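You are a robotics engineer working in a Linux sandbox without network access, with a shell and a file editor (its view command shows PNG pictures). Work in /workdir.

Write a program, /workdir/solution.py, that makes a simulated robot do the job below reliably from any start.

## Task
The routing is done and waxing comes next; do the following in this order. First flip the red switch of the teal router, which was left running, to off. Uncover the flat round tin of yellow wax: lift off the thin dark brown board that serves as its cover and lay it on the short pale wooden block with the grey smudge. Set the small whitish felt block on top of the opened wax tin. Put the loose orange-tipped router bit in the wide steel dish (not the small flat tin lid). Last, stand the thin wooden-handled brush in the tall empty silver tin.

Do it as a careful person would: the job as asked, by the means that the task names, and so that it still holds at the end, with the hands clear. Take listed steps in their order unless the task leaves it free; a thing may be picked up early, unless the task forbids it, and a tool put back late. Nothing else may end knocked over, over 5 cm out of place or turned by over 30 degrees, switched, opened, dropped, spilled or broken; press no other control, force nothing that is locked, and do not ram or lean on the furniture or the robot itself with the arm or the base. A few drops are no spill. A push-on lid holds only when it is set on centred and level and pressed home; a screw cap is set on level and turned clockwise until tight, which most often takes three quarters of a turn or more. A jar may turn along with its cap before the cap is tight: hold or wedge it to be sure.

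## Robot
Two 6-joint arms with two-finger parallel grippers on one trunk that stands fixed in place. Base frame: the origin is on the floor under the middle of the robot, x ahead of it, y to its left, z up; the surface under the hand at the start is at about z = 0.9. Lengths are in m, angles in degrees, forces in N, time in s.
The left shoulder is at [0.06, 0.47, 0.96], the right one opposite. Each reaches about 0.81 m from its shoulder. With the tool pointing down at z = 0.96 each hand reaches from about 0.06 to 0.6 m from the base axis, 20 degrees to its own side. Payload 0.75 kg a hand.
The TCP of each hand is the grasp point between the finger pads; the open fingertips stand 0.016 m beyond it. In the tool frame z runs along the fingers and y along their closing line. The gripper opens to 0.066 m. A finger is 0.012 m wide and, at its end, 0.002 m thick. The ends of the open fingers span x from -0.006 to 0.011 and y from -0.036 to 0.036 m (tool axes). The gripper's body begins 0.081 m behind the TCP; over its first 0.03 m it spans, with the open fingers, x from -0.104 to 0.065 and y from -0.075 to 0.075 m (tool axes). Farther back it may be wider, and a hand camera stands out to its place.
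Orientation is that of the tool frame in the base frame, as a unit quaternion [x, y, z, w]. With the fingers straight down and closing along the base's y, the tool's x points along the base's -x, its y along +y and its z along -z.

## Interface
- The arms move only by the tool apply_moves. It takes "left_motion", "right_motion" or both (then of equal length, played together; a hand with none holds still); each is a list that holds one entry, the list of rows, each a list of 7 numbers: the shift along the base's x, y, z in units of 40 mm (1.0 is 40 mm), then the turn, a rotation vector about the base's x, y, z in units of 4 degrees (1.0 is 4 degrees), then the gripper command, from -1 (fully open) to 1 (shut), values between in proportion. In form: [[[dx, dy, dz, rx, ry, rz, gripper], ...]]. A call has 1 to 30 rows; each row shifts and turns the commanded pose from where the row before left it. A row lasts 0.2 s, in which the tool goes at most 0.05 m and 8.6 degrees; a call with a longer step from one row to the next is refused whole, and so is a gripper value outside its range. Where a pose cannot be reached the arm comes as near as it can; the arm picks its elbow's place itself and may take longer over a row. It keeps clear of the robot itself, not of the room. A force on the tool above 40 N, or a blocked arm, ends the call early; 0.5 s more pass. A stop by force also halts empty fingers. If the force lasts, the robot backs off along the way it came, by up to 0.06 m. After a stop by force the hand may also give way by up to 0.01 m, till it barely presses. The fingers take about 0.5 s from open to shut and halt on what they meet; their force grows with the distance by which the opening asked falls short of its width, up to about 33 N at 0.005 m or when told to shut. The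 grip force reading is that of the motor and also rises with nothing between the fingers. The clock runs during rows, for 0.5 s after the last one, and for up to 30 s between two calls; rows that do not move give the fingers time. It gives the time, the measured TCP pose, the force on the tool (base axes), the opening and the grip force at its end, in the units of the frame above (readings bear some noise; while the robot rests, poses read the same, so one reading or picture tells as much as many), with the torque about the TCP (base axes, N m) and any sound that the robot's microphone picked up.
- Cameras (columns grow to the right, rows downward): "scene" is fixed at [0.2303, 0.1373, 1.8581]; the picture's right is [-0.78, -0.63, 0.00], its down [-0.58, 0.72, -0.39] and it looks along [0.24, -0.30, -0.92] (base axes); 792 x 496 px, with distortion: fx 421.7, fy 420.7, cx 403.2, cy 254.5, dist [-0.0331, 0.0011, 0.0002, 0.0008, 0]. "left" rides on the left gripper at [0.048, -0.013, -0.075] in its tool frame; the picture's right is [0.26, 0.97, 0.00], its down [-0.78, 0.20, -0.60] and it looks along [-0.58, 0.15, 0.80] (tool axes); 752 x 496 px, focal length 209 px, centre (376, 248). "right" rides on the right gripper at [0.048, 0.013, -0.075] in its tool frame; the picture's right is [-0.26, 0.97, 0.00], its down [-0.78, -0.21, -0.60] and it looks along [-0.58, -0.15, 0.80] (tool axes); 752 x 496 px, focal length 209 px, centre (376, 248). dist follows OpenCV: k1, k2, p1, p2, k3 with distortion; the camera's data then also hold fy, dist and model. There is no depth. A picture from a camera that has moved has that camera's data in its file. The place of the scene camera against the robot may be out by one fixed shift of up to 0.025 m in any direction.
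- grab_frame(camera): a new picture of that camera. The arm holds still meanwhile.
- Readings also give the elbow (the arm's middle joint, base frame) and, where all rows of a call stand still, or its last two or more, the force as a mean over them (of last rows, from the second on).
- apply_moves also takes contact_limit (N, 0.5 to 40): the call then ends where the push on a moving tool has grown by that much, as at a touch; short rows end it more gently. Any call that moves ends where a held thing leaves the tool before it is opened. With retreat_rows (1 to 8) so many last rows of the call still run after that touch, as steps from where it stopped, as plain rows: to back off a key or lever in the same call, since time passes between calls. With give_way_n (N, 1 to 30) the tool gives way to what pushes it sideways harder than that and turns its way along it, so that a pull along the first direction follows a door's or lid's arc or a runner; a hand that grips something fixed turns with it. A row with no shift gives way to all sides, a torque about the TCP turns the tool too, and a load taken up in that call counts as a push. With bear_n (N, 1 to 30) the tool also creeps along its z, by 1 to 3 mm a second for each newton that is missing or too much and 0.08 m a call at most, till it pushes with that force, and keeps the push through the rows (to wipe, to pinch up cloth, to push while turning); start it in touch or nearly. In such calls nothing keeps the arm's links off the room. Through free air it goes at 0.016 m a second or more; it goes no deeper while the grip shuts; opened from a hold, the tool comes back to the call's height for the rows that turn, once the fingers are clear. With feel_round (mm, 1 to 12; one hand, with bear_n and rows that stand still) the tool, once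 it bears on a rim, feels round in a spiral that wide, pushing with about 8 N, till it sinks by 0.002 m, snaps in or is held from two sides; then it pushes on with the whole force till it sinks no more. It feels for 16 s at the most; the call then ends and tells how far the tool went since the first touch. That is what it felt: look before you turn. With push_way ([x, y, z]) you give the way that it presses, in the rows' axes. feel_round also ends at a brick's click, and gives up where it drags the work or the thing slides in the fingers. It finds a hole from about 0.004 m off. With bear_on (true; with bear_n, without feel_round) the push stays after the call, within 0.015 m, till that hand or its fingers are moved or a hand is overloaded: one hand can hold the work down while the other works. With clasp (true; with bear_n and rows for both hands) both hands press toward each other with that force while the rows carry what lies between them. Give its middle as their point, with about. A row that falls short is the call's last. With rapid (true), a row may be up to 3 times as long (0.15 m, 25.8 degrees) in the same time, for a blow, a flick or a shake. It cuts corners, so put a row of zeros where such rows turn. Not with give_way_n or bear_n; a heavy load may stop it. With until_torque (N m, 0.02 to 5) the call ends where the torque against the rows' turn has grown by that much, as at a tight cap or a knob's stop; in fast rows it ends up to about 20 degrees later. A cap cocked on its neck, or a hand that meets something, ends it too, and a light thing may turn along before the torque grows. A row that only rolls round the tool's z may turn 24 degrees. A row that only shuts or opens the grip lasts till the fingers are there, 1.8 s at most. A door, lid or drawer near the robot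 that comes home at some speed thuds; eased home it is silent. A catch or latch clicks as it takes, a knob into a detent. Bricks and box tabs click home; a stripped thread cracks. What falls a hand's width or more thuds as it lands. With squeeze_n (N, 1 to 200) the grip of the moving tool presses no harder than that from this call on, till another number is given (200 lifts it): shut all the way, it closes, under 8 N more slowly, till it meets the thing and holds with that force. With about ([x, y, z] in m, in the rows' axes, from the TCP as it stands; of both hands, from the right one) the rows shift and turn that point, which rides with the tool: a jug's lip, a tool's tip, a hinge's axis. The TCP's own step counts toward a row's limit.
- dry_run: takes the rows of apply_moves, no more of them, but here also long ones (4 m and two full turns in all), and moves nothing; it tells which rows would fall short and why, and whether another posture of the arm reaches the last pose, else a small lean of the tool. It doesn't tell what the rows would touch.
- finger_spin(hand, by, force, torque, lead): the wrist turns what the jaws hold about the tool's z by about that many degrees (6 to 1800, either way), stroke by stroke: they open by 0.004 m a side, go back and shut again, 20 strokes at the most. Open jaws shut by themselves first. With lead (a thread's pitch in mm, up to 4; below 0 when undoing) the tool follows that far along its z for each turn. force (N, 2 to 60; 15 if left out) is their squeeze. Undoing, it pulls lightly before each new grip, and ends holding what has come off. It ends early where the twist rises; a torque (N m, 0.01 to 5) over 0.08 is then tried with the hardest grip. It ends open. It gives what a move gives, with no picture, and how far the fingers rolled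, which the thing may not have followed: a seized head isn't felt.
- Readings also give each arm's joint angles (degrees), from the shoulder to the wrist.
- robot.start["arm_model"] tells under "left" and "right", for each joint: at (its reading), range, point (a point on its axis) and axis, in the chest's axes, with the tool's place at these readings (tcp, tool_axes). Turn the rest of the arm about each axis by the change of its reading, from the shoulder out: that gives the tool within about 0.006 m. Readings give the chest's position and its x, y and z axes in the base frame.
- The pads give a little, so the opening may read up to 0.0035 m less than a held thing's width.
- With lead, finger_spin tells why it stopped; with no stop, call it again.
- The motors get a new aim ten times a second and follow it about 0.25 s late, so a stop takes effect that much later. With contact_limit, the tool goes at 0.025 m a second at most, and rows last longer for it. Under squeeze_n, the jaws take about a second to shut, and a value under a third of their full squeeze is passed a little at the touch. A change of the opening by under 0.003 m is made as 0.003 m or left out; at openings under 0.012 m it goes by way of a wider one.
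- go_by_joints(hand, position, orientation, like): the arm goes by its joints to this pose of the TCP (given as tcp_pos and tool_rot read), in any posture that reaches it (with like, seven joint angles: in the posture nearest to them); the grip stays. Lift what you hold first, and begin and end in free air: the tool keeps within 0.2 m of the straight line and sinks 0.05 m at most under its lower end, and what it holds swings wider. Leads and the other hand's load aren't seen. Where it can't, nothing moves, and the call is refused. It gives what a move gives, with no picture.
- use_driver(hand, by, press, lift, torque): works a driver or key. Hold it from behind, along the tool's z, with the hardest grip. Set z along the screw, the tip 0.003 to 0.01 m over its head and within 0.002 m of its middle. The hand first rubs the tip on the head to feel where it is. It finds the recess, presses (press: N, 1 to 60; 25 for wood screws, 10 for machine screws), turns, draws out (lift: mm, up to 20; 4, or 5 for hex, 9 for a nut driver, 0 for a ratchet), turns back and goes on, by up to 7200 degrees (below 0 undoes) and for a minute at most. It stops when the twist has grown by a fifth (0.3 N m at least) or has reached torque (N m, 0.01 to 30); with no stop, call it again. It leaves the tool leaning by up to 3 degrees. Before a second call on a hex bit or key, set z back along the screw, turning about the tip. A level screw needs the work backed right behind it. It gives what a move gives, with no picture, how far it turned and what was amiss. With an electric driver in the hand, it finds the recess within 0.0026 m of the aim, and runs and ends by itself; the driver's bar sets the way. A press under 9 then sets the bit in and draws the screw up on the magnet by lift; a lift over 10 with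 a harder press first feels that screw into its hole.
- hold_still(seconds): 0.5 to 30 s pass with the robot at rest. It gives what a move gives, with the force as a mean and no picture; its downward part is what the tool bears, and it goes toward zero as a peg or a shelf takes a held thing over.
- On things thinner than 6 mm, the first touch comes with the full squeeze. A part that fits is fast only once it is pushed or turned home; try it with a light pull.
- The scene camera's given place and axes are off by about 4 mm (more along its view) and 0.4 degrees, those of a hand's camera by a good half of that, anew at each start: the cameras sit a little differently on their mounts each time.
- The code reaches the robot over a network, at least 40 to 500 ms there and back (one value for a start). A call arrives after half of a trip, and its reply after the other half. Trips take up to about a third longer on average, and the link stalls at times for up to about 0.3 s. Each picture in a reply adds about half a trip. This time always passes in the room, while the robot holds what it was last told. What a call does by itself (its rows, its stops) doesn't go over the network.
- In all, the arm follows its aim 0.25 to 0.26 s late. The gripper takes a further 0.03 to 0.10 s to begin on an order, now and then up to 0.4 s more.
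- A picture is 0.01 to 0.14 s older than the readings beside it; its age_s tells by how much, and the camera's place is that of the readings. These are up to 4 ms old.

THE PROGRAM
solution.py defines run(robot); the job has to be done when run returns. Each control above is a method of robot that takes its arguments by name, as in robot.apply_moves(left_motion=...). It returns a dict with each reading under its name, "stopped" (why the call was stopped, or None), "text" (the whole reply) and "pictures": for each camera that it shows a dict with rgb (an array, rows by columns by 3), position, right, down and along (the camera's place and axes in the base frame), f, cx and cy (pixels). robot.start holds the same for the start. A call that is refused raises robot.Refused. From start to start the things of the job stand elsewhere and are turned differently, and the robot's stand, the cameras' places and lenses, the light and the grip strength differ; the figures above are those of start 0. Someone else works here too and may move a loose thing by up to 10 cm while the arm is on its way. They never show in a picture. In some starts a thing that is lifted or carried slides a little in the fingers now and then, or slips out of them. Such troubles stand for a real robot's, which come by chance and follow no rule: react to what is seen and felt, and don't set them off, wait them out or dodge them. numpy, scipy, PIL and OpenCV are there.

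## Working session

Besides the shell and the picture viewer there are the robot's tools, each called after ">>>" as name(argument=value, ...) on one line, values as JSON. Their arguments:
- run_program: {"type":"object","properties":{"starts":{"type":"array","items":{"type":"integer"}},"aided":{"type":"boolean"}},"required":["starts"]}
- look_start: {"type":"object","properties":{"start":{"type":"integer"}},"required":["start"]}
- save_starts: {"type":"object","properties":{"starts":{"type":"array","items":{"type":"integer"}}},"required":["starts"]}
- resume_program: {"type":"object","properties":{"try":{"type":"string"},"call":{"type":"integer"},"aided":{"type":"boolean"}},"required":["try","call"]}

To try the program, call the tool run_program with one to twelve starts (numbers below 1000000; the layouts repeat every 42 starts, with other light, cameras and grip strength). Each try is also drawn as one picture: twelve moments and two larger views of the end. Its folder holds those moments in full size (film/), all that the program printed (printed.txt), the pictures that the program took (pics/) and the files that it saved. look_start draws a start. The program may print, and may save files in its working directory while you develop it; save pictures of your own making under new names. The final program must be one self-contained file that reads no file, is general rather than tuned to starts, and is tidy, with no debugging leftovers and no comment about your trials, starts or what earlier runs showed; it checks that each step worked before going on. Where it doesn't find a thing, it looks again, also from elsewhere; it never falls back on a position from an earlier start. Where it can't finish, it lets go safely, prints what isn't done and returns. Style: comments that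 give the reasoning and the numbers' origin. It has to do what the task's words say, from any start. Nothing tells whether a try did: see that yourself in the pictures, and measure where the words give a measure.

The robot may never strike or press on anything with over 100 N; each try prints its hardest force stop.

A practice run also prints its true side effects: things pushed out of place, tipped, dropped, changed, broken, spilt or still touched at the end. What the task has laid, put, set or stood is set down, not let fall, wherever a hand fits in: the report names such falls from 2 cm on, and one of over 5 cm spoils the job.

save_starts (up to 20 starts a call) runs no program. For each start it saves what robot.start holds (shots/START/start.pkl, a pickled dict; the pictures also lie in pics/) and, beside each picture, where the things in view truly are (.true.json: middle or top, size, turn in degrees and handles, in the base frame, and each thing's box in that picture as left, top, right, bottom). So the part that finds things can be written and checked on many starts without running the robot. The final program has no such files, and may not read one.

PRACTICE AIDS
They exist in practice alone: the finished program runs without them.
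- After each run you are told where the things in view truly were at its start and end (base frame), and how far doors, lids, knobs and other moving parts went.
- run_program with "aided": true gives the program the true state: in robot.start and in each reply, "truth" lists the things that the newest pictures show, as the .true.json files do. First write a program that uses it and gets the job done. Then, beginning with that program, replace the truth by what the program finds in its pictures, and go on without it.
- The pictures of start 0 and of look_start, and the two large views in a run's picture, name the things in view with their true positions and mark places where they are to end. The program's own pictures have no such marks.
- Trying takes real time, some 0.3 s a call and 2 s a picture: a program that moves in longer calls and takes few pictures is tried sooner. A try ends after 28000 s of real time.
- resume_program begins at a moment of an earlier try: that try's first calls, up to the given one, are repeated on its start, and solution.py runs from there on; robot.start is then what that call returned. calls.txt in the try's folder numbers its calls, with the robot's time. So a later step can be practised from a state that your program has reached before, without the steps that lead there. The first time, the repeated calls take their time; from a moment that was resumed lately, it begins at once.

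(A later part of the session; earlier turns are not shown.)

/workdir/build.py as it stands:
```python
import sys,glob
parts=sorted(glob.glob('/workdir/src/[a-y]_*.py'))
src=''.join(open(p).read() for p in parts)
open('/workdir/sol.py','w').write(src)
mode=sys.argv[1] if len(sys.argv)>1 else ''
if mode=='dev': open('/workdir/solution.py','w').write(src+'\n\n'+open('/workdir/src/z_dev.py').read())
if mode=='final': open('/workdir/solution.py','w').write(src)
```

```bash
cd /workdir && python3 build.py dev && cat src/e_planner.py
```

```text
# ---------------------------------------------------------------- planning

WIDTH = {'board': 0.05, 'felt': 0.045, 'bit': 0.018, 'brush': 0.013}        # where it is gripped
GAPE = {'board': WIDEST, 'felt': WIDEST, 'bit': 0.046, 'brush': 0.042}      # jaws on the way in and out
STAND_OFF = 0.07        # back along the fingers: from there the hand's camera sees the thing between them
ROOM = 0.02             # a gap that is safe with all errors of sight and motion together
UP = np.array([0.0, 0.0, 1.0])
# Out to the side and high: the scene camera sees past the arm, and the other arm has the bench to itself.
PARK = np.array([-35, -18, 80, 0, 112, -5]) * DEG
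SWING = np.array([0.6, 0.6, 0.45, 0.2, 0.25, 0.12])     # how far each joint carries the hand, per radian

# Where a tool does its work, the way it goes on from there (as offsets), and where its load is to end.
Station = namedtuple('Station', 'cost side tool leg into', defaults=[None])
NOWHERE = Station(np.inf, None, None, None)


def grasps(name, pose):
    """Ways to take a thing: the tool's poses, the thing's poses in the tool, and their drawbacks.

    The jaws close across the thing's narrow side (y) and may tilt about that line. For a thing in a
    corner they may also come skewed or canted sideways: closing squares it up.
    """
    upright = name == 'bit' and abs(pose[2, 2]) > 0.7       # on its shank or, after a fall, on its head
    # The board and felt are best held in the middle. The brush is held where 0.1 m of its handle
    # stays free to go into the tin. The bit is held by its head; upright, from any side.
    places = {'board': [0, -0.02, 0.02, -0.04, 0.04], 'felt': [0, -0.01, 0.01, -0.02, 0.02],
              'brush': [0.03, 0.052, 0, -0.04, -0.07], 'bit': [0]}[name]
    skews = np.arange(0, 180, 15) if upright else [0, -10, 10] if name == 'board' else [0, -11, 11, -23, 23]
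    cants = {'board': [0], 'felt': [0, -9, 9], 'brush': [0, -15, 15], 'bit': [0, -15, 15]}[name]
    along, skew, cant, tilt, flip = combinations(places, np.multiply(skews, DEG), np.multiply(cants, DEG),
                                                 np.arange(-72, 73, 8) * DEG, [0, np.pi])
    drawback = 2 * ((along - places[0]) / SKINS[name][:, 0].max()) ** 2 + 0.5 * tilt ** 2 + 8 * np.abs(cant)
    if upright:
        pose = pose @ turn('z', skew)
        seat = pose @ shift(z=0.02) @ turn('y', np.pi * (pose[0, 2, 2] < 0))
    else:
        drawback += (skew / (12 * DEG)) ** 2
        if name == 'bit':       # lying, it is spun about its axis so that x points down
            pose = pose @ turn('z', np.arctan2(-pose[2, 1], -pose[2, 0]))
        seat = (pose @ shift(z=0.02) @ turn('y', -90 * DEG) if name == 'bit' else pose @ shift(along)) @ turn('z', skew)
    # The lower corner of the 12 mm wide fingertips goes to 3 mm over the board's underside (the tin
    # is below), 5 mm over the felt's (less for the lower finger when canted), and right down to the
    # bench for the brush, which is 8 mm thin. The bit's head lies 7 mm inside the tips.
    lowest = {'board': -0.003, 'felt': -0.005, 'brush': -0.0035, 'bit': -0.008}[name]
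    inside = 0.007 if name == 'bit' else 0.0
    height = lowest + 0.006 * np.abs(np.sin(tilt)) + inside * np.cos(tilt) + WIDTH[name] / 2 * np.abs(cant)
    tools = (seat @ shift(z=np.maximum(height, 0) if name == 'bit' else height) @ turn('x', cant)
             @ pointing(0.0, tilt, flip) @ shift(-PAD_X, 0, inside - TIP))
    grips = squared(inv(tools) @ pose)
    if name == 'brush':         # with the handle on the camera's side, that would hang under the hand, blind to the tin
        drawback += 1.0 * (grips[:, 0, 0] < 0)
    return tools, grips, drawback


def squared(grips):
    """A thing's poses in the tool once the pads have centred it and turned its sides parallel to them."""
    across = grips[..., :3, 1]
    axis = np.cross(across, np.sign(across[..., 1:2]) * [0, 1, 0])
    turned = Rotation.from_rotvec(unit(axis) * np.arcsin(length(axis))[..., None]).as_matrix()
    tips = np.array([PAD_X, 0, TIP])
    offset = np.einsum('...ij,...j->...i', turned, grips[..., :3, 3] - tips)
    return pose_of((tips + offset) * [1, 0, 1], turned @ grips[..., :3, :3])


def goals(name, destination):
    """Poses in which a thing may be let go at its destination, and their drawbacks."""
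    over = shift(*destination[:3, 3]) @ turn('z', np.arctan2(destination[1, 0], destination[0, 0]))
    yaws = np.arange(0, 360, 15) * DEG
    if name == 'board':         # best along the block and in its middle
        yaw, slide, lean = combinations(yaws, [0, -0.025, 0.025], np.array([0, -6, 6]) * DEG)
        poses = resting(name, BLOCK_TOP, over @ shift(slide) @ turn('z', yaw) @ turn('y', lean))
        return poses, 1.2 * np.abs(np.sin(yaw)) + 30 * np.abs(slide) + 15 * np.abs(lean)
    if name == 'felt':
        yaw, lean = combinations(yaws, np.array([0, -8, 8, -16, 16]) * DEG)
        return resting(name, WAX_TOP, over @ turn('z', yaw) @ turn('y', lean)), 8 * np.abs(lean)
    if name == 'bit':           # laid down, or on its head: on its 6 mm shank it would topple as the jaws open
        yaw, lean = combinations(yaws, np.r_[60:121:10, 180, 240:301:10] * DEG)
        poses = resting(name, DISH_FLOOR, over @ turn('z', yaw) @ turn('y', lean) @ shift(z=-0.01))
        return poses, np.minimum(5 * np.cos(lean) ** 2, 1 + 4 * np.abs(np.sin(lean)))
    # Bristles up. Crossing the tin's axis at half its depth, the handle keeps off both rim and wall.
    yaw, lean = combinations(yaws, np.array([0, -9, 9, -18, 18]) * DEG)
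    poses = resting(name, TIN_FLOOR, over @ turn('z', yaw) @ turn('y', lean - 90 * DEG) @ shift(0.086 - 0.042))
    return poses, 6 * lean ** 2


def strain(joints):
    """How awkward postures are: near the joints' ends or with the forearm rolled over; inf if impossible."""
    margin = np.minimum(joints - LOWEST, HIGHEST - joints)
    cost = (np.clip(1 - margin / (15 * DEG), 0, 1) ** 2).sum(-1) + 0.15 * joints[..., 3] ** 2
    return np.where(margin.min(-1) < 0, np.inf, cost)


def smooth(joints):
    """Whether no joint leaps along a way (the last axis but one), as it would round its range's end."""
    return np.abs(np.diff(joints, axis=-2)).max((-1, -2)) < 50 * DEG


def tightness(gaps, room):
    return np.clip(1 - gaps / room, 0, None) ** 2


def cheapest(bounds, full_cost, batch, patience):
    """The index with the least full cost, and that cost, given lower bounds; None if all are inf."""
    order = np.argsort(bounds)[:np.isfinite(bounds).sum()]
    best, least = None, np.inf
    for first in range(0, min(len(order), 12 * patience), batch):
        some = order[first:first + batch]
        if bounds[some[0]] >= least - 0.2 - first / patience:   # the longer the search, the less is left to gain
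            break
        costs = full_cost(some)
        if costs.min() < least:
            best, least = some[costs.argmin()], costs.min()
    return best, least


class Planner:
    """Chooses grasps, set-downs, viewpoints and ways, all in true joints and poses."""

    def __init__(self, belief):
        self.belief = belief
        self.whim = 0       # grows with each failure, so that a plan that failed is not simply repeated

    def bias(self, side, tools, like):
        """What counts against tool poses besides their merits: chance, and being far from one already reached."""
        bias = self.whim * self.belief.random.random(len(tools))
        return bias if like is None else np.minimum(60 * apart(tools, like.tool), 2) + 2 * (side != like.side)

    def joints(self, side, tools):
        return joints_for(side, shift(*-self.belief.errors[side][6:]) @ tools)

    def distances(self, points, name):
        """From points to a thing, as far as they are within twice ROOM of it."""
        pose = self.belief.where(name)
        extent = place(pose, SKINS[name])
        near = ((points > extent.min(0) - 2 * ROOM) & (points < extent.max(0) + 2 * ROOM)).all(-1)
        distance, local = np.full(near.shape, 2 * ROOM), place(inv(pose), points[near])
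        distance[near] = np.min([solid.distance(local) for solid in self.belief.shapes[name]], 0)
        return distance

    def gaps(self, side, joints, opening, load=None, grips=None, touch=()):
        """The gap (up to twice ROOM) to the bench, the clutter and each thing, for each set of joints.

        What is listed in touch may be met by the fingertips and the load, but not by the rest.
        """
        belief = self.belief
        _, fore, tool = links(side, joints.reshape(-1, 6))
        hand = gripper_skin(opening)
        hand = hand[np.argsort(hand[:, 2])]
        firm = len(FOREARM_SKIN) + (hand[:, 2] < -0.012).sum()
        parts = [place(fore, FOREARM_SKIN), place(tool, hand)]
        if load:
            grips = np.broadcast_to(grips, joints.shape[:-1] + (4, 4)).reshape(-1, 4, 4)
            parts.append(place(tool @ grips, SKINS[load]))
        cloud = np.concatenate(parts, 1) + belief.errors[side][6:]
        # The load may start out touching its neighbours, so it is granted the error of sight.
        slack = np.where(np.arange(cloud.shape[1]) < len(FOREARM_SKIN) + len(hand), 0, 0.005)
        gaps = [(cloud[..., 2] - BENCH + slack)[:, :firm if 'bench' in touch else None].min(1),
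                np.maximum(belief.clutter_distance(cloud).min(1), 0.008)]       # known only roughly: never a bar
        for name in belief.things():
            if name != load and name not in belief.holder:
                some = slice(firm if name in touch else None)
                gaps.append((self.distances(cloud[:, some], name) + slack[some]).min(1))
        return np.minimum(gaps, 2 * ROOM).T.reshape(joints.shape[:-1] + (-1,))

    def brink(self, loads):
        """How near loads are to the bench's edge (0 to 1): one that slips out may bounce and roll 0.1 m."""
        return tightness(self.belief.mapped(self.belief.inland, loads[..., :3, 3]), 0.1)

    def leg_cost(self, side, tools, offsets, *hand):
        """The cost of straight legs from tool poses through these offsets (pose, step, xyz)."""
        joints = self.joints(side, shift(*np.moveaxis(offsets, -1, 0)) @ tools[:, None])
        gaps = self.gaps(side, joints, *hand).min(1)
        cost = strain(joints).max(1) / 2 + 6 * tightness(gaps, ROOM).sum(1)
        return np.where((gaps.min(1) > 0.002) & smooth(joints), cost, np.inf)

    def station_cost(self, side, name, tools, grips, into=None):
        """The cost of taking or leaving a thing at tool poses, and the loaded leg's best corners for each.

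        The empty hand comes or goes along its fingers. The load goes up; or back, if something is
        overhead; or low and inwards, if it lies at the bench's edge.
        """
        back = -tools[:, None, :3, 2]
        touch = ('bench', name, into or ('wax tin' if name == 'board' else None))
        cost = self.leg_cost(side, tools, back * [[0], [0.015], [0.04], [STAND_OFF]], GAPE[name], None, None, touch)
        steps = np.array([[0], [0.3], [0.6], [1]])
        if into == 'tall tin':      # till the brush's end is 25 mm over the middle of the mouth
            ends = (tools @ grips @ shift(-0.086))[:, None, :3, 3]
            ways = [(self.belief.where(into)[:3, 3] + 0.0675 * UP - ends) * (0.11 + 0.89 * steps)]
        else:
            ways = [UP, back, back * [1, 1, 0] + 0.1 * UP, (1, 0, 0.1), (1, 0.8, 0.1), (1, -0.8, 0.1)]
            ways = [0.012 * UP + 0.05 * steps * unit(way + 0 * back) for way in ways]
        loaded = np.full((len(ways), len(tools)), np.inf)
        for i, way in enumerate(ways[:1 if into == 'dish' else None]):
            worth = np.isfinite(cost) & (loaded.min(0) > 1)
            if worth.any():
                leg = self.leg_cost(side, tools[worth], way[worth], WIDTH[name], name, grips[worth, None], touch)
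                loaded[i, worth] = leg + 0.1 * i + 5 * self.brink(shift(*way[worth, -1].T) @ (tools @ grips)[worth])
        return cost + loaded.min(0), np.array(ways)[loaded.argmin(0), np.arange(len(tools))][:, [0, -1]]

    def bound(self, side, tools):
        """A quick lower bound of station_cost."""
        return (strain(self.joints(side, tools @ shift(z=-STAND_OFF))) + strain(self.joints(side, tools))) / 2

    def pick(self, name, targets, into, like=None):
        """The best station to take a thing so that it can be left at one of the targets.

        With like, a station that the hand has already gone to, those near it are preferred.
        """
        best = NOWHERE
        for side in SIDES:
            tools, grips, costs = grasps(name, self.belief.where(name))
            costs = costs + self.bias(side, tools, like)
            usable = np.isfinite(self.bound(side, tools))
            tools, grips, costs = tools[usable], grips[usable], costs[usable]
            _, firsts, kind = np.unique(grips.reshape(-1, 16).round(3), axis=0, return_index=True, return_inverse=True)
            onward = self.bound(side, targets[0] @ inv(grips[firsts])[:, None]) + targets[1]
            onward = onward.min(1, initial=np.inf)[kind]
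            legs, leaving = np.zeros((len(tools), 2, 3)), {}

            def full_cost(some):
                cost, legs[some] = self.station_cost(side, name, tools[some], grips[some])
                cost += costs[some]
                total = np.full(len(some), np.inf)
                for k in np.argsort(cost + onward[some])[:6]:
                    if cost[k] + onward[some[k]] < min(best.cost, total.min() - 0.2):
                        key = kind[some[k]]
                        leaving[key] = leaving.get(key) or self.leave(side, name, grips[some[k]], targets, into)
                        total[k] = cost[k] + leaving[key].cost
                return total

            bounds = costs + self.bound(side, tools) + onward
            i, cost = cheapest(np.where(bounds < best.cost, bounds, np.inf), full_cost, 40, 200)
            if cost < best.cost:
                best = Station(cost, side, tools[i], legs[i], into)
        return best

    def leave(self, side, name, grip, targets, into, like=None):
        """The best station to let go of a thing that is held like this."""
        tools = targets[0] @ inv(grip)
        flaws = targets[1] + (self.bias(side, tools, like) if like else 0)
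        legs = np.zeros((len(tools), 2, 3))

        def full_cost(some):
            cost, legs[some] = self.station_cost(side, name, tools[some], np.tile(grip, (len(some), 1, 1)), into)
            return cost + flaws[some]

        i, cost = cheapest(self.bound(side, tools) + flaws, full_cost, 6, 20)
        return NOWHERE if i is None else Station(cost, side, tools[i], legs[i], into)

    def choose(self, name, plan):
        """Plan for the thing's destination or, if that is awkward, for a stopover on the bench."""
        targets = goals(name, self.belief.where(DESTINATION[name]))
        best = plan(targets, DESTINATION[name])
        if best.cost > 4:
            stopover = plan(self.stopovers(name, targets), 'bench')
            best = stopover if stopover.cost + 3 + 3 * self.whim < best.cost else best
        return best

    def stopovers(self, name, targets):
        """Poses on free bench where a thing can be put down and taken anew, and the cost of going on from each."""
        belief = self.belief
        x, y, yaw = combinations(np.arange(0.36, 0.7, 0.04), np.arange(-0.4, 0.41, 0.04), np.arange(0, 360, 30) * DEG)
        poses = shift(x, y) @ turn('z', yaw) @ resting(name, BENCH, BIT_LYING if name == 'bit' else np.eye(4))
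        skins = place(poses, SKINS[name])
        gaps = np.min([belief.clutter_distance(skins)] + [self.distances(skins, other) for other in belief.things()
                                                          if other != name], (0, 2))
        poses = poses[(gaps > 1.7 * ROOM) & belief.mapped(belief.bare, skins).all(1)]
        _, grips, drawback = grasps(name, np.eye(4) if name != 'bit' else BIT_LYING)
        grips, drawback = grips[drawback < 0.7], drawback[drawback < 0.7]
        access = {side: self.bound(side, poses[:, None] @ inv(grips)) + drawback for side in SIDES}
        flaws = np.min([access[side] + (self.bound(side, targets[0] @ inv(grips)[:, None]) + targets[1]).min(1)
                        for side in SIDES], (0, 2))
        # The router is the one tall thing: beside it the hand has no choice of how to come.
        flaws += 8 * tightness(length((poses - belief.where('router'))[:, :2, 3]), 0.25) + 5 * self.brink(poses)
        # Either hand may be the one that brings it, so each gets its share of places that it reaches well.
        best = np.unique([np.argsort(flaws + np.median(access[side], 1).clip(0, 5))[:100] for side in SIDES])
        return poses[best], flaws[best]

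    def flip(self, like=None):
        """The best station for the shut fingertips over the switch; its leg is the stroke downwards."""
        # The tips come between the paddle (0.147 m up) and the collar (0.168), 10 mm off the housing,
        # and go down and a little outwards, for leverage, to where the paddle's top is when it is off.
        router = self.belief.where('router')
        azimuth, tilt, roll = combinations(np.r_[-45:46:15] * DEG, np.r_[50:91:5] * DEG, np.r_[0:360:30] * DEG)
        tools = router @ shift(-0.046, 0, 0.157) @ pointing(azimuth, tilt, roll) @ shift(-PAD_X, 0, -TIP)
        drawback = 2 * azimuth ** 2 + 4 * (tilt - 65 * DEG) ** 2 + 0.7 * np.cos(roll) ** 2
        stroke, best = rotate(router, np.array([-0.004, 0, -0.026])), NOWHERE
        for side in SIDES:
            flaws = drawback + self.bias(side, tools, like)

            def full_cost(some):
                back = -tools[some, None, :3, 2]
                way = back * np.array([[STAND_OFF], [0.03], [0], [0]]) + np.array([[0], [0], [0], [1]]) * stroke
                return (flaws[some] + self.leg_cost(side, tools[some], way, 0, None, None, ['router'])
                        + self.leg_cost(side, tools[some], back * [[STAND_OFF], [0.06]], WIDEST))

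            i, cost = cheapest(self.bound(side, tools) + flaws, full_cost, 20, 100)
            if cost < best.cost:
                best = Station(cost, side, tools[i], stroke)
        return best

    def drag(self, name, like=None):
        """The best station to slide a thing out of a corner, with the shut fingertips pressed on its top."""
        belief, pose = self.belief, self.belief.where(name)
        others = [other for other in belief.things() if other != name]
        heading, far = combinations(np.arange(0, 360, 15) * DEG, [0.04, 0.07, 0.1, 0.13])
        ways = far[:, None] * np.c_[np.cos(heading), np.sin(heading), 0 * far]
        swept = place(pose, SKINS[name]) + (ways[:, None] * np.linspace(0.15, 1, 7)[:, None])[:, :, None]
        gaps = np.min([belief.clutter_distance(swept)] + [self.distances(swept, other) for other in others], (0, 3))
        merit = (6 * far + 2 * tightness(gaps, ROOM / 2).max(1) + 3 * tightness(gaps[:, -1], 2 * ROOM)
                 + 25 * tightness(length((pose[:3, 3] + ways - belief.where('router')[:3, 3])[:, :2]), 0.2))
        if name == 'felt':      # if it has fallen on its edge, it tips over when drawn broadside
            merit -= 8 * np.abs(unit(ways) @ pose[:3, 2])
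        # The bench is known to go on where it has been seen bare, and under the thing itself.
        on_bench = belief.mapped(belief.bare, swept[:, -1]).mean(1) > 0.6
        usable = np.flatnonzero(on_bench & (gaps.min(1) > -0.001))
        usable = usable[np.argsort(merit[usable])[:8]]
        way, along, azimuth, tilt, roll = combinations(usable, np.array([0, -0.45, 0.45]) * SKINS[name][:, 0].max(),
                                                       np.arange(0, 360, 20) * DEG, np.array([15, 30, 45, 55]) * DEG,
                                                       np.arange(0, 360, 90) * DEG)
        body = SHAPES[name][0]
        spots = place(pose, body.surface_over(body.centre + np.outer(along, [1, 0, 0]), pose[2, :3]))
        spots[:, 2] += 0.005 * np.sin(tilt) * np.abs(np.cos(roll))      # the tips' lower corner touches first
        tools, best = shift(*spots.T) @ pointing(azimuth, tilt, roll) @ shift(-PAD_X, 0, -TIP), NOWHERE
        for side in SIDES:
            flaws = merit[way] + (along != 0) + tilt ** 2 + self.bias(side, tools, like)

            def full_cost(some):
                back, onward = -tools[some, None, :3, 2], ways[way[some], None]
                legs = [back * [[STAND_OFF], [0.03]], onward * [[0], [0.3], [0.6], [1]], onward + back * STAND_OFF]
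                return (flaws[some] + self.leg_cost(side, tools[some], np.hstack(legs), 0, None, None, [name, 'bench'])
                        + self.leg_cost(side, tools[some], back * [[STAND_OFF], [0.06]], WIDEST) / 2)

            i, cost = cheapest(self.bound(side, tools) + flaws, full_cost, 40, 200)
            if cost < best.cost:
                best = Station(cost, side, tools[i], ways[way[i]])
        return best

    def peek(self, station, name):
        """Joints near a set-down from which the hand's camera sees the destination past load and fingers."""
        belief, side = self.belief, station.side
        offsets = np.array(combinations(*[np.arange(-0.12, 0.121, 0.03)] * 2, [-0.04, 0, 0.04, 0.08]))
        tools = shift(*(station.leg[1][:, None] + offsets)) @ station.tool
        rim = place(belief.where(station.into), SKINS[station.into][SKINS[station.into][:, 2] > 0][::2])
        points, camera = place(inv(tools), rim).reshape(-1, 3), belief.poses[side + ' camera']
        seen = place(inv(camera), points)
        shown = (np.abs(seen[:, :2]) < seen[:, 2:] * [1.6, 1.05]).all(1)      # the field of view, less a margin
        for solid, pose in ([(solid, belief.poses[name]) for solid in SHAPES[name]]
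                            + [(FINGERS[s], shift(y=s * WIDTH[name] / 2)) for s in FINGERS]):
            shown &= ~solid.hides(place(inv(pose), camera[None, :3, 3])[0], place(inv(pose), points))
        joints = self.joints(side, tools)
        flaws = (5 * np.maximum(0.85 - shown.reshape(len(tools), -1).mean(1), 0) + 8 * length(offsets.T)
                 + strain(joints) / 2 + 5 * self.brink(tools @ belief.poses[name]))
        i, _ = cheapest(flaws, lambda some: flaws[some] + 10 * tightness(
            self.gaps(side, joints[some], WIDTH[name], name, belief.poses[name]), 1.5 * ROOM).sum(1), 10, 100)
        return joints[i]

    def viewpoint(self, side, point):
        """Joints from which this hand's camera sees a point from above; None if there are none."""
        azimuth, tilt, away = combinations(np.r_[-120:121:15] * DEG, np.r_[0:46:15] * DEG, [0.16, 0.22, 0.28])
        joints = self.joints(side, shift(*point) @ pointing(azimuth, tilt) @ shift(0.03, 0, -away))
        flaws = strain(joints) + tilt + 6 * np.abs(away - 0.2) + self.whim * self.belief.random.random(len(tilt))
        for i in np.argsort(flaws)[:np.isfinite(flaws).sum()]:
            eye = (tool_at(side, joints[i]) @ self.belief.mount[side])[None, :3, 3]
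            hidden = any(solid.hides(place(inv(pose), eye)[0], place(inv(pose), point[None]))[0]
                         for owner, solid, pose in self.belief.blockers(None) if owner == 'router')
            if not hidden and self.gaps(side, joints[i][None], WIDEST).min() > 1.9 * ROOM:
                return joints[i]

    def route(self, side, goal):
        """Joint waypoints to the goal (up and back, across, down again), and the least gap between the ends."""
        load = self.belief.load(side)
        grip = self.belief.poses.get(load)

        def gaps_along(a, b):
            way = np.linspace(a, b, int(length((b - a) * SWING) / 0.02) + 2)
            return self.gaps(side, way, self.belief.opening[side], load, grip).min(1)

        def cost(a, b):
            gaps = gaps_along(a, b)
            risk = (30 * tightness(gaps, 2 * ROOM) + 600 * tightness(gaps, 0.012)).mean()
            if load:
                risk += 40 * self.brink(tool_at(side, np.linspace(a, b, 8)) @ grip).mean()
            return length((b - a) * SWING) * (3 + risk)

        def detours(joints):
            tool = tool_at(side, joints)
            up, back = combinations([0, 0.04, 0.09, 0.15, 0.22], [0, 0.07, 0.15])
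            offsets = np.outer(UP, up) + np.outer(unit((shoulder(side) - tool[:3, 3]) * [1, 1, 0]), back)
            vias = np.vstack([joints, np.clip(joints_for(side, shift(*offsets[:, 1:]) @ tool), LOWEST, HIGHEST), PARK])
            return vias, np.array([cost(joints, via) for via in vias])

        start = self.belief.true_joints(side)
        (outs, out_costs), (ins, in_costs) = detours(start), detours(goal)
        a, b = combinations(np.arange(len(outs)), np.arange(len(ins)))
        ends = out_costs[a] + in_costs[b]
        i, _ = cheapest(ends + 3 * length((outs[a] - ins[b]) * SWING),
                        lambda some: ends[some] + cost(outs[a[some[0]]], ins[b[some[0]]]), 1, 200)
        way = [start, outs[a[i]], ins[b[i]], goal]
        gaps = np.concatenate([gaps_along(*leg) for leg in zip(way, way[1:])])
        return np.array(way[1:]), gaps.min() - min(0, gaps[0], gaps[-1])
```

>>> run_program(starts=[215,221], aided=true)

```text
start 215: the program ran to its end; ended at 278 s after 129 calls; force stops 0; side effects: none; picture: runs/020_start215/film.png
truly, at the start (base frame, m): router switch middle [0.454, -0.05, 1.04], turned to 24.0 degrees (shut -24.0, open 24.0); walnut scrap middle [0.41, 0.14, 0.936], turned -90.0 degrees; maple offcut middle [0.531, 0.187, 0.91], turned -84.0 degrees; hard felt block middle [0.379, -0.012, 0.91], turned 2.0 degrees; open wax tin middle [0.41, 0.14, 0.915], turned -90.0 degrees; widest router bit middle [0.44, -0.245, 0.93], turned 171.0 degrees; steel parts dish middle [0.379, -0.364, 0.921], turned 95.0 degrees; glue brush middle [0.363, -0.096, 0.904], turned -152.0 degrees; brush tin middle [0.533, -0.226, 0.942], turned -55.0 degrees; blue-banded battery middle [0.5, -0.05, 1.099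], turned -90.0 degrees; glue-specked bar clamp trigger middle [0.329, 0.542, 0.917], turned to -0.0 degrees (shut 0.0, open 20.0); glue-specked bar clamp release lever middle [0.338, 0.579, 0.917], turned to -0.0 degrees (shut 0.0, open 10.0); glue-specked bar clamp middle [0.316, 0.586, 0.917], turned -95.0 degrees; plunge router middle [0.5, -0.05, 1.005], turned -90.0 degrees; steel rule middle [0.41, 0.607, 0.921], turned -148.0 degrees; glue-specked bar clamp bar middle [0.45, 0.596, 0.917], slid to 0.1159 (shut 0.0, open 0.198)
truly, at the end (base frame, m): router switch middle [0.454, -0.05, 1.03], turned to -24.0 degrees (shut -24.0, open 24.0); walnut scrap middle [0.531, 0.188, 0.926], turned -85.0 degrees; maple offcut middle [0.531, 0.187, 0.91], turned -84.0 degrees; hard felt block middle [0.411, 0.139, 0.94], turned -25.0 degrees; open wax tin middle [0.409, 0.142, 0.915], turned -87.0 degrees; widest router bit middle [0.376, -0.373, 0.923], turned -15.0 degrees; steel parts dish middle [0.379, -0.364, 0.921], turned 95.0 degrees; glue brush middle [0.531, -0.247, 0.979], turned -91.0 degrees; brush tin middle [0.533, -0.226, 0.942], turned -56.0 degrees; wax tin lid middle [0.559, -0.525, 0.904], turned -90.0 degrees
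truly, parts that move: router switch turns from -24 (shut) to 24 (open) degrees: 24 at the start, -24 to 24 on the way, -24 at the end; glue-specked bar clamp trigger turns from 0 (shut) to 20 (open) degrees: -0 at the start, -0 to -0 on the way, -0 at the end; glue-specked bar clamp release lever turns from 0 (shut) to 10 (open) degrees: -0 at the start, -0 to -0 on the way, -0 at the end; glue-specked bar clamp bar slides from 0 (shut) to 198 (open) mm: 115.9 at the start, 115.9 to 115.9 on the way, 115.9 at the end; router bit turns from 0 (shut) to 360 (open) degrees: 31437.1 at the start, 31437.1 to 195945 on the way, 195945 at the end; router base slides from 0 (shut) to 14 (open) mm: -0 at the start, -0 to 0.6 on the way, -0 at the end; third cabinet top drawer slides from 0 (shut) to 380 (open) mm: -0 at the start, -0 to -0 on the way, -0 at the end
All done.
END sim 268 real 357 cpu 45

start 221: the program ran to its end; ended at 305 s after 141 calls; force stops 0; side effects: none; picture: runs/020_start221/film.png
truly, at the start (base frame, m): router switch middle [0.504, 0.0, 1.04], turned to 24.0 degrees (shut -24.0, open 24.0); walnut scrap middle [0.46, 0.19, 0.936], turned -90.0 degrees; maple offcut middle [0.698, 0.238, 0.91], turned 44.0 degrees; hard felt block middle [0.465, 0.032, 0.91], turned 174.0 degrees; open wax tin middle [0.46, 0.19, 0.915], turned -90.0 degrees; widest router bit middle [0.475, -0.106, 0.93], turned 22.0 degrees; steel parts dish middle [0.36, -0.307, 0.921], turned 174.0 degrees; glue brush middle [0.369, -0.048, 0.904], turned -18.0 degrees; brush tin middle [0.573, -0.312, 0.942], turned -5.0 degrees; glue-specked bar clamp trigger middle [0.379, 0.592, 0.917], turned to -0.0 degrees (shut 0.0, open 20.0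); glue-specked bar clamp middle [0.366, 0.636, 0.917], turned -95.0 degrees; glue-specked bar clamp release lever middle [0.388, 0.629, 0.917], turned to -0.0 degrees (shut 0.0, open 10.0); blue-banded battery middle [0.55, 0.0, 1.099], turned -90.0 degrees; plunge router middle [0.55, 0.0, 1.005], turned -90.0 degrees; steel rule middle [0.46, 0.657, 0.921], turned -148.0 degrees; glue-specked bar clamp bar middle [0.5, 0.646, 0.917], slid to 0.1159 (shut 0.0, open 0.198)
truly, at the end (base frame, m): router switch middle [0.504, 0.0, 1.03], turned to -24.0 degrees (shut -24.0, open 24.0); walnut scrap middle [0.699, 0.238, 0.926], turned -15.0 degrees; maple offcut middle [0.698, 0.238, 0.91], turned 44.0 degrees; hard felt block middle [0.457, 0.191, 0.94], turned 160.0 degrees; open wax tin middle [0.46, 0.19, 0.915], turned -90.0 degrees; widest router bit middle [0.367, -0.305, 0.923], turned 105.0 degrees; steel parts dish middle [0.36, -0.307, 0.921], turned 174.0 degrees; glue brush middle [0.572, -0.291, 0.979], turned 96.0 degrees; brush tin middle [0.573, -0.312, 0.942], turned -5.0 degrees; glue-specked bar clamp middle [0.366, 0.636, 0.917], turned -95.0 degrees; glue-specked bar clamp trigger middle [0.379, 0.592, 0.917], turned to -0.0 degrees (shut 0.0, open 20.0); glue-specked bar clamp release lever middle [0.388, 0.629, 0.917], turned to -0.0 degrees (shut 0.0, open 10.0); steel rule middle [0.46, 0.657, 0.921], turned -148.0 degrees; glue-specked bar clamp bar middle [0.5, 0.646, 0.917], slid to 0.1159 (shut 0.0, open 0.198)
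truly, parts that move: router switch turns from -24 (shut) to 24 (open) degrees: 24 at the start, -24 to 24 on the way, -24 at the end; glue-specked bar clamp trigger turns from 0 (shut) to 20 (open) degrees: -0 at the start, -0 to -0 on the way, -0 at the end; glue-specked bar clamp release lever turns from 0 (shut) to 10 (open) degrees: -0 at the start, -0 to -0 on the way, -0 at the end; glue-specked bar clamp bar slides from 0 (shut) to 198 (open) mm: 115.9 at the start, 115.9 to 115.9 on the way, 115.9 at the end; router base slides from 0 (shut) to 14 (open) mm: -0 at the start, -0 to 0.8 on the way, -0 at the end; router bit turns from 0 (shut) to 360 (open) degrees: 157125 at the start, 157125 to 196743 on the way, 196743 at the end
 53 TROUBLE the felt has moved
All done.
END sim 296 real 404 cpu 42
```

```bash
cd /workdir && cat rv2.py; cat runs/019_start215/pics/146_right.json | tr -d ' \n' | head -c 900; echo; ./d 020.215 100 129; sed -n '/^class View/,$p' src/c_seeing.py
```

```text
"""rv2.py run n1,n2,.. [redo] [crop name] : draw belief after those looks"""
import sys,pickle,glob,json,time
from sol import *
from PIL import Image
np.set_printoptions(precision=2,suppress=True,linewidth=220)
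TN={'router':'plunge router','board':'walnut scrap','wax tin':'open wax tin','block':'maple offcut','dish':'steel parts dish','tall tin':'brush tin','bit':'widest router bit','brush':'glue brush','felt':'hard felt block'}
def rundir(r): return r if '/' in r else glob.glob('runs/%03d_start%s'%(int(r.split('.')[0]),r.split('.')[1]))[0]
class Run:
    def __init__(s,r):
        s.dir=rundir(r); s.log=pickle.load(open(s.dir+'/log.pkl','rb'))
        s.calls={e[1]:e for e in s.log if e[0]=='call'}; s.obs={e[1]:e for e in s.log if e[0]=='obs'}
        s.files=dict(zip([n for n,e in s.calls.items() if e[2]=='grab_frame'],[f for f in sorted(glob.glob(s.dir+'/pics/*.png'),key=lambda f:int(f.split('/')[-1].split('_')[0])) if '/000_' not in f]))
    def pic(s,n):
        (c,p),=s.calls[n][4]['pictures'].items(); p=dict(p); p['rgb']=np.array(Image.open(s.files[n]).convert('RGB')); return p
    def truth(s,n): return {x['name']:x for x in s.calls[n][4].get('truth',[])}
    def belief(s,n,after=True):
        B=Belief(s.calls[0][4]); d=copy.deepcopy(s.obs[n][7 if after else 3]); off=d.pop('off'); B.__dict__.update(d)
        B.__dict__.setdefault('bench_colour',{})
        if d.get('filled'): B.shapes['tall tin']=FILLED_TIN
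        if off: B.shapes['router'][-1]=PADDLE_OFF
        return B
    def view(s,n,redo=False):
        _,_,cam,_,wanted,ev,seen,_=s.obs[n]; p=s.pic(n); B=s.belief(n,not redo)
        if redo: v,seen=B.observe(cam,p,wanted,ev)
        else: c=cam if cam=='scene' else cam+' camera'; v=View(p,c,B.where(c),B.blockers(c))
        return B,v,p,seen
def draw(B,view,pic,seen=(),sc=1,gain=1):
    im=cv2.resize(np.ascontiguousarray(np.clip(255*(pic['rgb'][:,:,::-1]/255.)**(1/gain),0,255).astype(np.uint8)),None,fx=sc,fy=sc,interpolation=cv2.INTER_CUBIC)
    for n in B.things():
        P,T,sh=view.outline(n,B.shapes[n],B.where(n))
        col=(0,0,255) if n in B.missing else (0,255,0) if n in seen else (0,255,255)
        for q in view.pixels(place(B.where(n),P))*sc: cv2.circle(im,(int(q[0]),int(q[1])),1 if sc>1 else 0,col,-1)
    return im
if __name__=='__main__':
    ims=[]; redo='redo' in sys.argv; crop=sys.argv[sys.argv.index('crop')+1] if 'crop' in sys.argv else None
    for a in sys.argv[1].split('+'):
        r,ns=a.split(':'); R=Run(r)
        for n in map(int,ns.split(',')):
            B,v,p,seen=R.view(n,redo); sc=2 if crop else 1; im=draw(B,v,p,seen,sc,1.3)
            if crop:
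                pt=place(B.where('router'),np.array([[-.045,0,.135]])) if crop=='switch' else B.where(crop)[None,:3,3]
                c=np.clip(v.pixels(pt)[0]*sc,200,v.size*sc-200).astype(int); im=im[c[1]-200:c[1]+200,c[0]-200:c[0]+200].copy()
            else: im=cv2.resize(im,(640,int(640*im.shape[0]/im.shape[1])),interpolation=cv2.INTER_AREA); im=cv2.copyMakeBorder(im,0,423-im.shape[0],0,0,0)
            cv2.putText(im,f'{r}:{n}',(4,16),0,.55,(255,255,255),1); ims.append(im)
    nc=min(len(ims),3 if crop else 2)
    while len(ims)%nc: ims.append(ims[0]*0)
    cv2.imwrite('v/a.png',np.vstack([np.hstack(ims[i:i+nc]) for i in range(0,len(ims),nc)]))
{"position":[0.5561,-0.3017,1.0746],"right":[0.9328,0.0081,-0.3603],"down":[-0.2561,-0.6883,-0.6787],"along":[-0.2535,0.7254,-0.64],"f":209.4,"cx":376.0,"cy":248.0,"age_s":0.03}
101 t214 look scene 1.4s  bit 0.56/1.0 mv127 e[21  9 -2] brush 0.71/1.0 mv0 e[-4 -3  1] 
101 pick brush right cost 0.3 az 30 tilt 8 q [54 17 95 -4 61 28] into tall tin leg [ 0  0 62] 0.2s
103 t221 look right 0.2s  brush 0.86/1.0 mv2 e[-3 -4  1] 
103 pick brush right cost 0.5 az 31 tilt 8 q [54 17 95 -4 60 28] into tall tin leg [ 0  0 62] 0.2s
105   reach x1 miss 2.0 [-1.1  0.3  0.9] F [1.2, 1.8, 6.5]
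106 t225 look right 0.2s  brush 0.82/1.0 mv1 e[-3 -3  1] 
107   reach x1 miss 1.1 [ 0.4  0.7 -0.1] F [0.4, 3.2, 6.2]
108   shut 12.8
109   reach x1 miss 2.1 [-0.4  1.7 -0.3] F [1.4, -0.3, -9.4]
110   reach x1 miss 1.3 [-0.7 -0.6 -0.2] F [-0.5, 1.3, -9.0]
111 t234 look right 0.5s  brush 0.61/0.5 mv5 e[-4 -4  4] 
111 leave  right cost 0.4 az 91 tilt 84 q [ 4 32 86 86 85 61] into tall tin leg [  0   0 107] 0.0s
113 t242 look right 0.6s  tall tin 0.58/0.3 mv5 e[ 0 -6  0] brush 0.54/0.5 mv4 e[ -3 -11   1] 
113 leave  right cost 0.9 az 90 tilt 86 q [ 4 33 87 88 85 60] into tall tin leg [  0   0 107] 0.0s
115 t244 look right 0.6s  tall tin 0.57/0.3 mv3 e[-1 -8  0] brush 0.57/0.5 mv1 e[ -3 -13   2] 
115 leave  right cost 0.9 az 90 tilt 87 q [ 3 33 87 89 86 60] into tall tin leg [  0   0 107] 0.0s
116   reach x1 miss 1.4 [-0.   1.3 -0.5] F [21.8, 3.5, -0.7]
117   reach x1 miss 1.1 [-0.5 -0.7  0.5] F [2.3, 0.9, 4.9]
118 t251 look right 0.5s  tall tin? 0.26/0.1 mv0 e[-1 -8  0] brush 0.50/0.5 mv2 e[ -3 -12   0] 
119 t251 look scene 0.3s  tall tin 0.46/0.9 mv5 e[-2 -5  0] brush 0.50/0.8 mv12 e[-2 -6  2] 
120   reach x1 miss 2.4 [ 0.5 -0.3  2.1] F [3.0, 0.2, 5.4]
122   reach x1 miss 2.9 [1.2 1.  1.8] F [-17.5, 2.2, 2.5]
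124 t260 look right 2.4s  brush 0.15/0.7 mv75 e[ 0 15 10] 
126 t268 look scene 2.8s  board 0.88/1.0 mv0 e[1 2 1] bit 0.56/1.0 mv1 e[19 10 -2] brush 0.26/0.9 mv1 e[ 0 16 10] 
127 t268 look scene 2.6s  bit 0.56/1.0 mv0 e[19 11 -2] brush 0.25/0.9 mv0 e[ 0 16 10] felt 0.69/1.0 mv0 e[-1  0 -1] 
128 t268 look scene 2.6s  bit 0.56/1.0 mv2 e[20 11 -2] brush 0.24/0.9 mv0 e[ 0 17 10] 
129 t268 look scene 2.7s  bit 0.56/1.0 mv1 e[20 12 -2] brush 0.25/0.9 mv0 e[ 0 17 10] 
class View:
    """One picture, with its camera's name and pose and the (owner, solid, pose) of all that may hide things."""

    def __init__(self, picture, camera, pose, blockers, usual_bench=None):
        self.camera, self.pose, self.blockers, self.held = camera, pose, blockers, ()
        self.focal = np.array([picture['f'], picture.get('fy', picture['f'])])
        self.centre = np.array([picture['cx'], picture['cy']])
        self.lens = picture.get('dist', [0.0] * 5)
        rgb = cv2.GaussianBlur(np.asarray(picture['rgb'], np.float32), (0, 0), 0.7)
        self.size = np.array(rgb.shape[1::-1])
        columns, rows = combinations(np.arange(4, self.size[0], 10), np.arange(4, self.size[1], 10))
        rays = rotate(pose, np.c_[(np.c_[columns, rows] - self.centre) / self.focal, np.ones(len(rows))])
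        spots = pose[:3, 3] + rays * ((BENCH - pose[2, 3]) / np.minimum(rays[:, 2], -1e-6))[:, None]
        bare = in_work_area(spots) & self.shows(spots)
        bench = rgb[rows, columns][bare if bare.sum() > 30 else slice(None)]
        # The bench is the commonest light colour; the darker samples are floor, shadow and things.
        bench = np.median(bench[bench.sum(1) >= 0.7 * np.percentile(bench.sum(1), 85)], 0)
        # Where under a tenth of the picture is bench, this camera's last picture is the better guide.
        self.bench = bench = bench if bare.mean() > 0.1 or usual_bench is None else usual_bench
        opponent = np.float32([[1 / 3, 1 / 3, 1 / 3], [1, -1, 0], [0, 1, -1]])
        self.colours = cv2.transform(np.log((rgb + 6) / (bench + 6)), opponent)
        # For edges the dark end is flattened, where there is only grain, and hue counts double.
        self.tones = cv2.transform(np.log(rgb / (bench + 1) + 0.3), opponent * np.float32([[1], [2], [2]]))
        self.edges = edge_field(self.tones, 0.6, 0.014)

    def pixels(self, points):
        seen = place(inv(self.pose), points)
        x, y = np.moveaxis(np.clip(seen[..., :2] / np.maximum(seen[..., 2:], 1e-3), -2.5, 2.5), -1, 0)
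        k1, k2, p1, p2, k3 = self.lens
        r2 = x * x + y * y
        radial = 1 + r2 * (k1 + r2 * (k2 + r2 * k3))
        return np.stack([x * radial + 2 * p1 * x * y + p2 * (r2 + 2 * x * x),
                         y * radial + 2 * p2 * x * y + p1 * (r2 + 2 * y * y)], -1) * self.focal + self.centre

    def shows(self, points, without=None):
        """Which points are inside the picture and not hidden."""
        pixels, eye = self.pixels(points), self.pose[:3, 3]
        shown = ((pixels > 3) & (pixels < self.size - 3)).all(1) & ((points - eye) @ self.pose[:3, 2] > 0.02)
        for owner, solid, pose in self.blockers:
            if owner != without and shown.any():
                back = inv(pose)
                shown[shown] = ~solid.hides(place(back, eye[None])[0], place(back, points[shown]))
        return shown

    def suits(self, pose):
        """Whether a thing here can be judged: close by, or seen from above (20 degrees) at 3 mm a pixel or finer."""
        ray = self.pose[:3, 3] - pose[:3, 3]
        return length(ray) < 0.23 or ray[2] > 0.34 * length(ray) and length(ray) < 0.0032 * self.focal[0]

    def outline(self, name, solids, pose):
        """Points and tangents, in the thing's axes, of its edges that show here, and their share of all."""
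        eye = place(inv(pose), self.pose[None, :3, 3])[0]
        found = []
        for solid in solids:
            faces_seen = (dot(eye - solid.edges[:, :1], solid.edges[:, 2:]) > 0).sum(1)
            sharp = dot(solid.edges[:, 2], solid.edges[:, 3]) < 0.7
            shows = {'silhouette': faces_seen == 1, 'all': (faces_seen == 1) | (faces_seen == 2) & sharp,
                     'rims': sharp, None: slice(0)}
            found.append(solid.edges[shows[solid.outline], :2])
        edges = np.vstack(found)
        for solid in solids:
            edges = edges[~solid.hides(eye, edges[:, 0])]
        shown = self.shows(place(pose, edges[:, 0]), without=name)
        return edges[shown, 0], edges[shown, 1], shown.sum() / max(1, len(shown))

    def trace(self, pose, points, tangents):
        """Where edge points lie in the picture, and the unit normals of their edges there."""
        pixels = self.pixels(place(pose, points))
        along = unit(self.pixels(place(pose, points + 1e-4 * tangents)) - pixels)
        return pixels, along[..., ::-1] * [-1, 1]

    def nearest_edges(self, pixels, normals, reach):
        """How far along each normal the best edge within reach lies, and how distinct it is."""
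        steps = np.arange(-reach - 1.5, reach + 1.6, 0.5)
        line = pixels[:, None] + normals[:, None] * steps[:, None]
        along = np.c_[normals[:, 1], -normals[:, 0]][:, None]
        profile = sum(sample(self.tones, line + k * along) for k in (-1.5, 0, 1.5)) / 3
        slope, steps = length(profile[:, 4:] - profile[:, :-4]) / 2, steps[2:-2]
        before, peak, after = slope[:, :-2], slope[:, 1:-1], slope[:, 2:]
        distinct = peak ** 2 / (peak ** 2 + 0.014 ** 2) * ((peak >= before) & (peak > after))
        best = np.argmax(distinct * peak ** 0.25 * np.exp(-0.5 * (steps[1:-1] / reach) ** 2), 1)
        before, peak, after, distinct = (a[np.arange(len(best)), best] for a in (before, peak, after, distinct))
        vertex = np.clip((before - after) / (before - 2 * peak + after - 1e-9), -1, 1) / 4
        return steps[1:-1][best] + vertex, distinct

    def match(self, name, solids, pose):
        """How well a thing at this pose explains the picture (0 to 1), and what share of it shows."""
        points, tangents, share = self.outline(name, solids, pose)
        if len(points) < 8:
            return 0.0, 0.0
        pixels, normals = self.trace(pose, points, tangents)
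        leeway = np.hypot(0.6, 0.0006 * self.focal[0] / length(place(pose, points) - self.pose[:3, 3]))
        offsets = (normals * leeway[:, None])[:, None] * np.linspace(-1, 1, 5)[:, None]
        across = sample(self.edges, pixels[:, None] + offsets)
        edges = np.maximum(dot(across, doubled(normals)[:, None]).max(1), 0)
        if solids[0].colour_at(pose) == 'felt' and name not in self.held:
            # Felt has the bench's own colour, so a bare strip between two other things has its looks.
            # Edges with anything but bench outside them may be those things' own, and hardly count.
            outward = normals * (np.sign(dot(normals, pixels - pixels.mean(0))) * (leeway + 2))[:, None]
            edges *= np.where(likeness(sample(self.colours, (pixels + outward)[None])[0], 'pale') > 0.01, 1, 0.3)
        fits = []
        for solid in solids:
            if solid.colour:
                points, normals = place(pose, solid.spots[0]), rotate(pose, solid.spots[1])
                lit = dot(unit(self.pose[:3, 3] - points), normals) > 0.25
                lit &= (normals[:, 2] > 0.6) | (solid.outline != 'all')
                points = points[lit][self.shows(points[lit], without=name)]
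                if len(points):
                    fits.append(likeness(sample(self.colours, self.pixels(points)[None])[0], solid.colour_at(pose)))
        colour = np.concatenate(fits).mean() if fits else 0.5
        return edges.mean() * np.sqrt(colour), share

    def share_of(self, colour, points, without=None):
        """What share of these points, as far as they show, has this colour; None if hardly any show."""
        points = points[self.shows(points, without)]
        if len(points) > 5:
            return (likeness(sample(self.colours, self.pixels(points)[None])[0], colour) > 0.05).mean()

    def sift(self, solids, poses, count=4):
        """The few of many poses at which a thing's edges and colours fit best, heedless of what hides it."""
        eyes = place(inv(poses), self.pose[None, :3, 3])
        edges = np.vstack([solid.edges for solid in solids if solid.outline])
        edges = edges[::len(edges) // 150 + 1]
        on_rim = (dot(eyes[:, :, None] - edges[:, :1], edges[:, 2:]) > 0).sum(-1) == 1
        pixels, normals = self.trace(poses, edges[:, 0], edges[:, 1])
        found = dot(sample(cv2.GaussianBlur(self.edges, (0, 0), 1.5), pixels), doubled(normals))
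        score = (found * on_rim).sum(1) / on_rim.sum(1)
        for solid in solids:
            if solid.colour:
                pixels = self.pixels(place(poses, solid.spots[0][::10]))
                score += 0.3 * likeness(sample(self.colours, pixels), solid.colour_at(poses[0])).mean(1) / len(solids)
        return poses[np.argsort(-score)[:count]]

    def plan_view(self, height, corner, shape, cell, without):
        """The picture redrawn on a level grid: its points, where they are in the picture, and which show."""
        x, y = np.meshgrid(corner[0] + cell * np.arange(shape[0]), corner[1] + cell * np.arange(shape[1]))
        points = np.dstack([x, y, np.full_like(x, height)])
        coarse = points[::3, ::3]
        shown = self.shows(coarse.reshape(-1, 3), without).reshape(coarse.shape[:2])
        shown = cv2.erode(shown.astype(np.float32), np.ones((2, 2))).repeat(3, 0).repeat(3, 1)
        return points, self.pixels(points), shown[:x.shape[0], :x.shape[1]]

    def candidates(self, name, solids, rest, span, around, count=4):
        """The likeliest poses of a thing that lies as in rest, turned and shifted anywhere in an area.

        At the height of its top the picture, redrawn as a plan, shows that face undistorted, so its
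        colour and rim can be found by correlation.
        """
        cell, halo = 0.002, 4
        solids = [solid for solid in solids if solid.outline][:1 if name == 'router' else None]
        corners = [place(rest, solid.corners) for solid in solids]
        levels = corners[0][:, 2]
        height = {'bit': levels.mean(), 'dish': levels.min()}.get(name, levels.max())
        if self.pose[2, 3] < height + 0.03:
            return []
        if solids[0].hollow:
            corners = [corners[0][np.abs(levels - height) < 0.001]]
        half = int(max(length(c[:, :2]).max() for c in corners) / cell) + halo + 2
        low, high = around[0] - half * cell, around[1] + half * cell
        points, pixels, shown = self.plan_view(height, low, np.ceil((high - low) / cell).astype(int), cell, name)
        if shown.sum() < 20:
            return []
        field = edge_field(sample(self.tones, pixels), 0.9, 0.01) * shown[..., None]
        colours = sample(self.colours, pixels)
        # What is hidden counts as half a match, so that a thing that partly shows can still win.
        tints = [(likeness(colours, solid.colour_at(rest)) - 0.4) * shown for solid in solids if solid.colour]
        best, best_yaw = np.full(shown.shape, -9.0), np.zeros(shown.shape)
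        for yaw in np.arange(-span, span + 1, 180 / max(12, half)) * DEG:
            masks = [np.zeros((2 * half + 1,) * 2, np.uint8) for _ in solids]
            for mask, c in zip(masks, corners):
                rim = cv2.convexHull(np.int32(np.round((place(turn('z', yaw), c)[:, :2] / cell + half) * 64)))
                cv2.fillConvexPoly(mask, rim, 255, cv2.LINE_AA, 6)
            masks = [mask.astype(np.float32) / 255 for mask in masks]
            whole = np.minimum(sum(masks), 1)
            rim = edge_field(whole, 0.7, 0.15)
            rim /= length(rim).sum()
            ring = cv2.dilate(whole, np.ones((2 * halo + 1,) * 2)) - cv2.dilate(whole, np.ones((3, 3)))
            score = sum(cv2.filter2D(field[..., k], -1, rim[..., k]) for k in (0, 1))
            for solid, tint, mask in zip(solids, tints, masks):
                stands_out = likeness(np.zeros(3), solid.colour) < 0.05
                kernel = mask / whole.sum() - (0.5 * stands_out * mask.sum() / whole.sum()) * ring / ring.sum()
                score += cv2.filter2D(tint, -1, kernel) * (1.0 if stands_out else 0.5)
            best_yaw[score > best] = yaw
            best = np.maximum(best, score)
        best[((points[..., :2] < around[0]) | (points[..., :2] > around[1])).any(-1)] = -9
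        peaks = np.argwhere((best == cv2.dilate(best, np.ones((11, 11)))) & (best > 0.15))
        peaks = sorted(map(tuple, peaks), key=lambda at: -best[at])[:count]
        return [shift(*points[at][:2]) @ turn('z', best_yaw[at]) @ rest for at in peaks]
```

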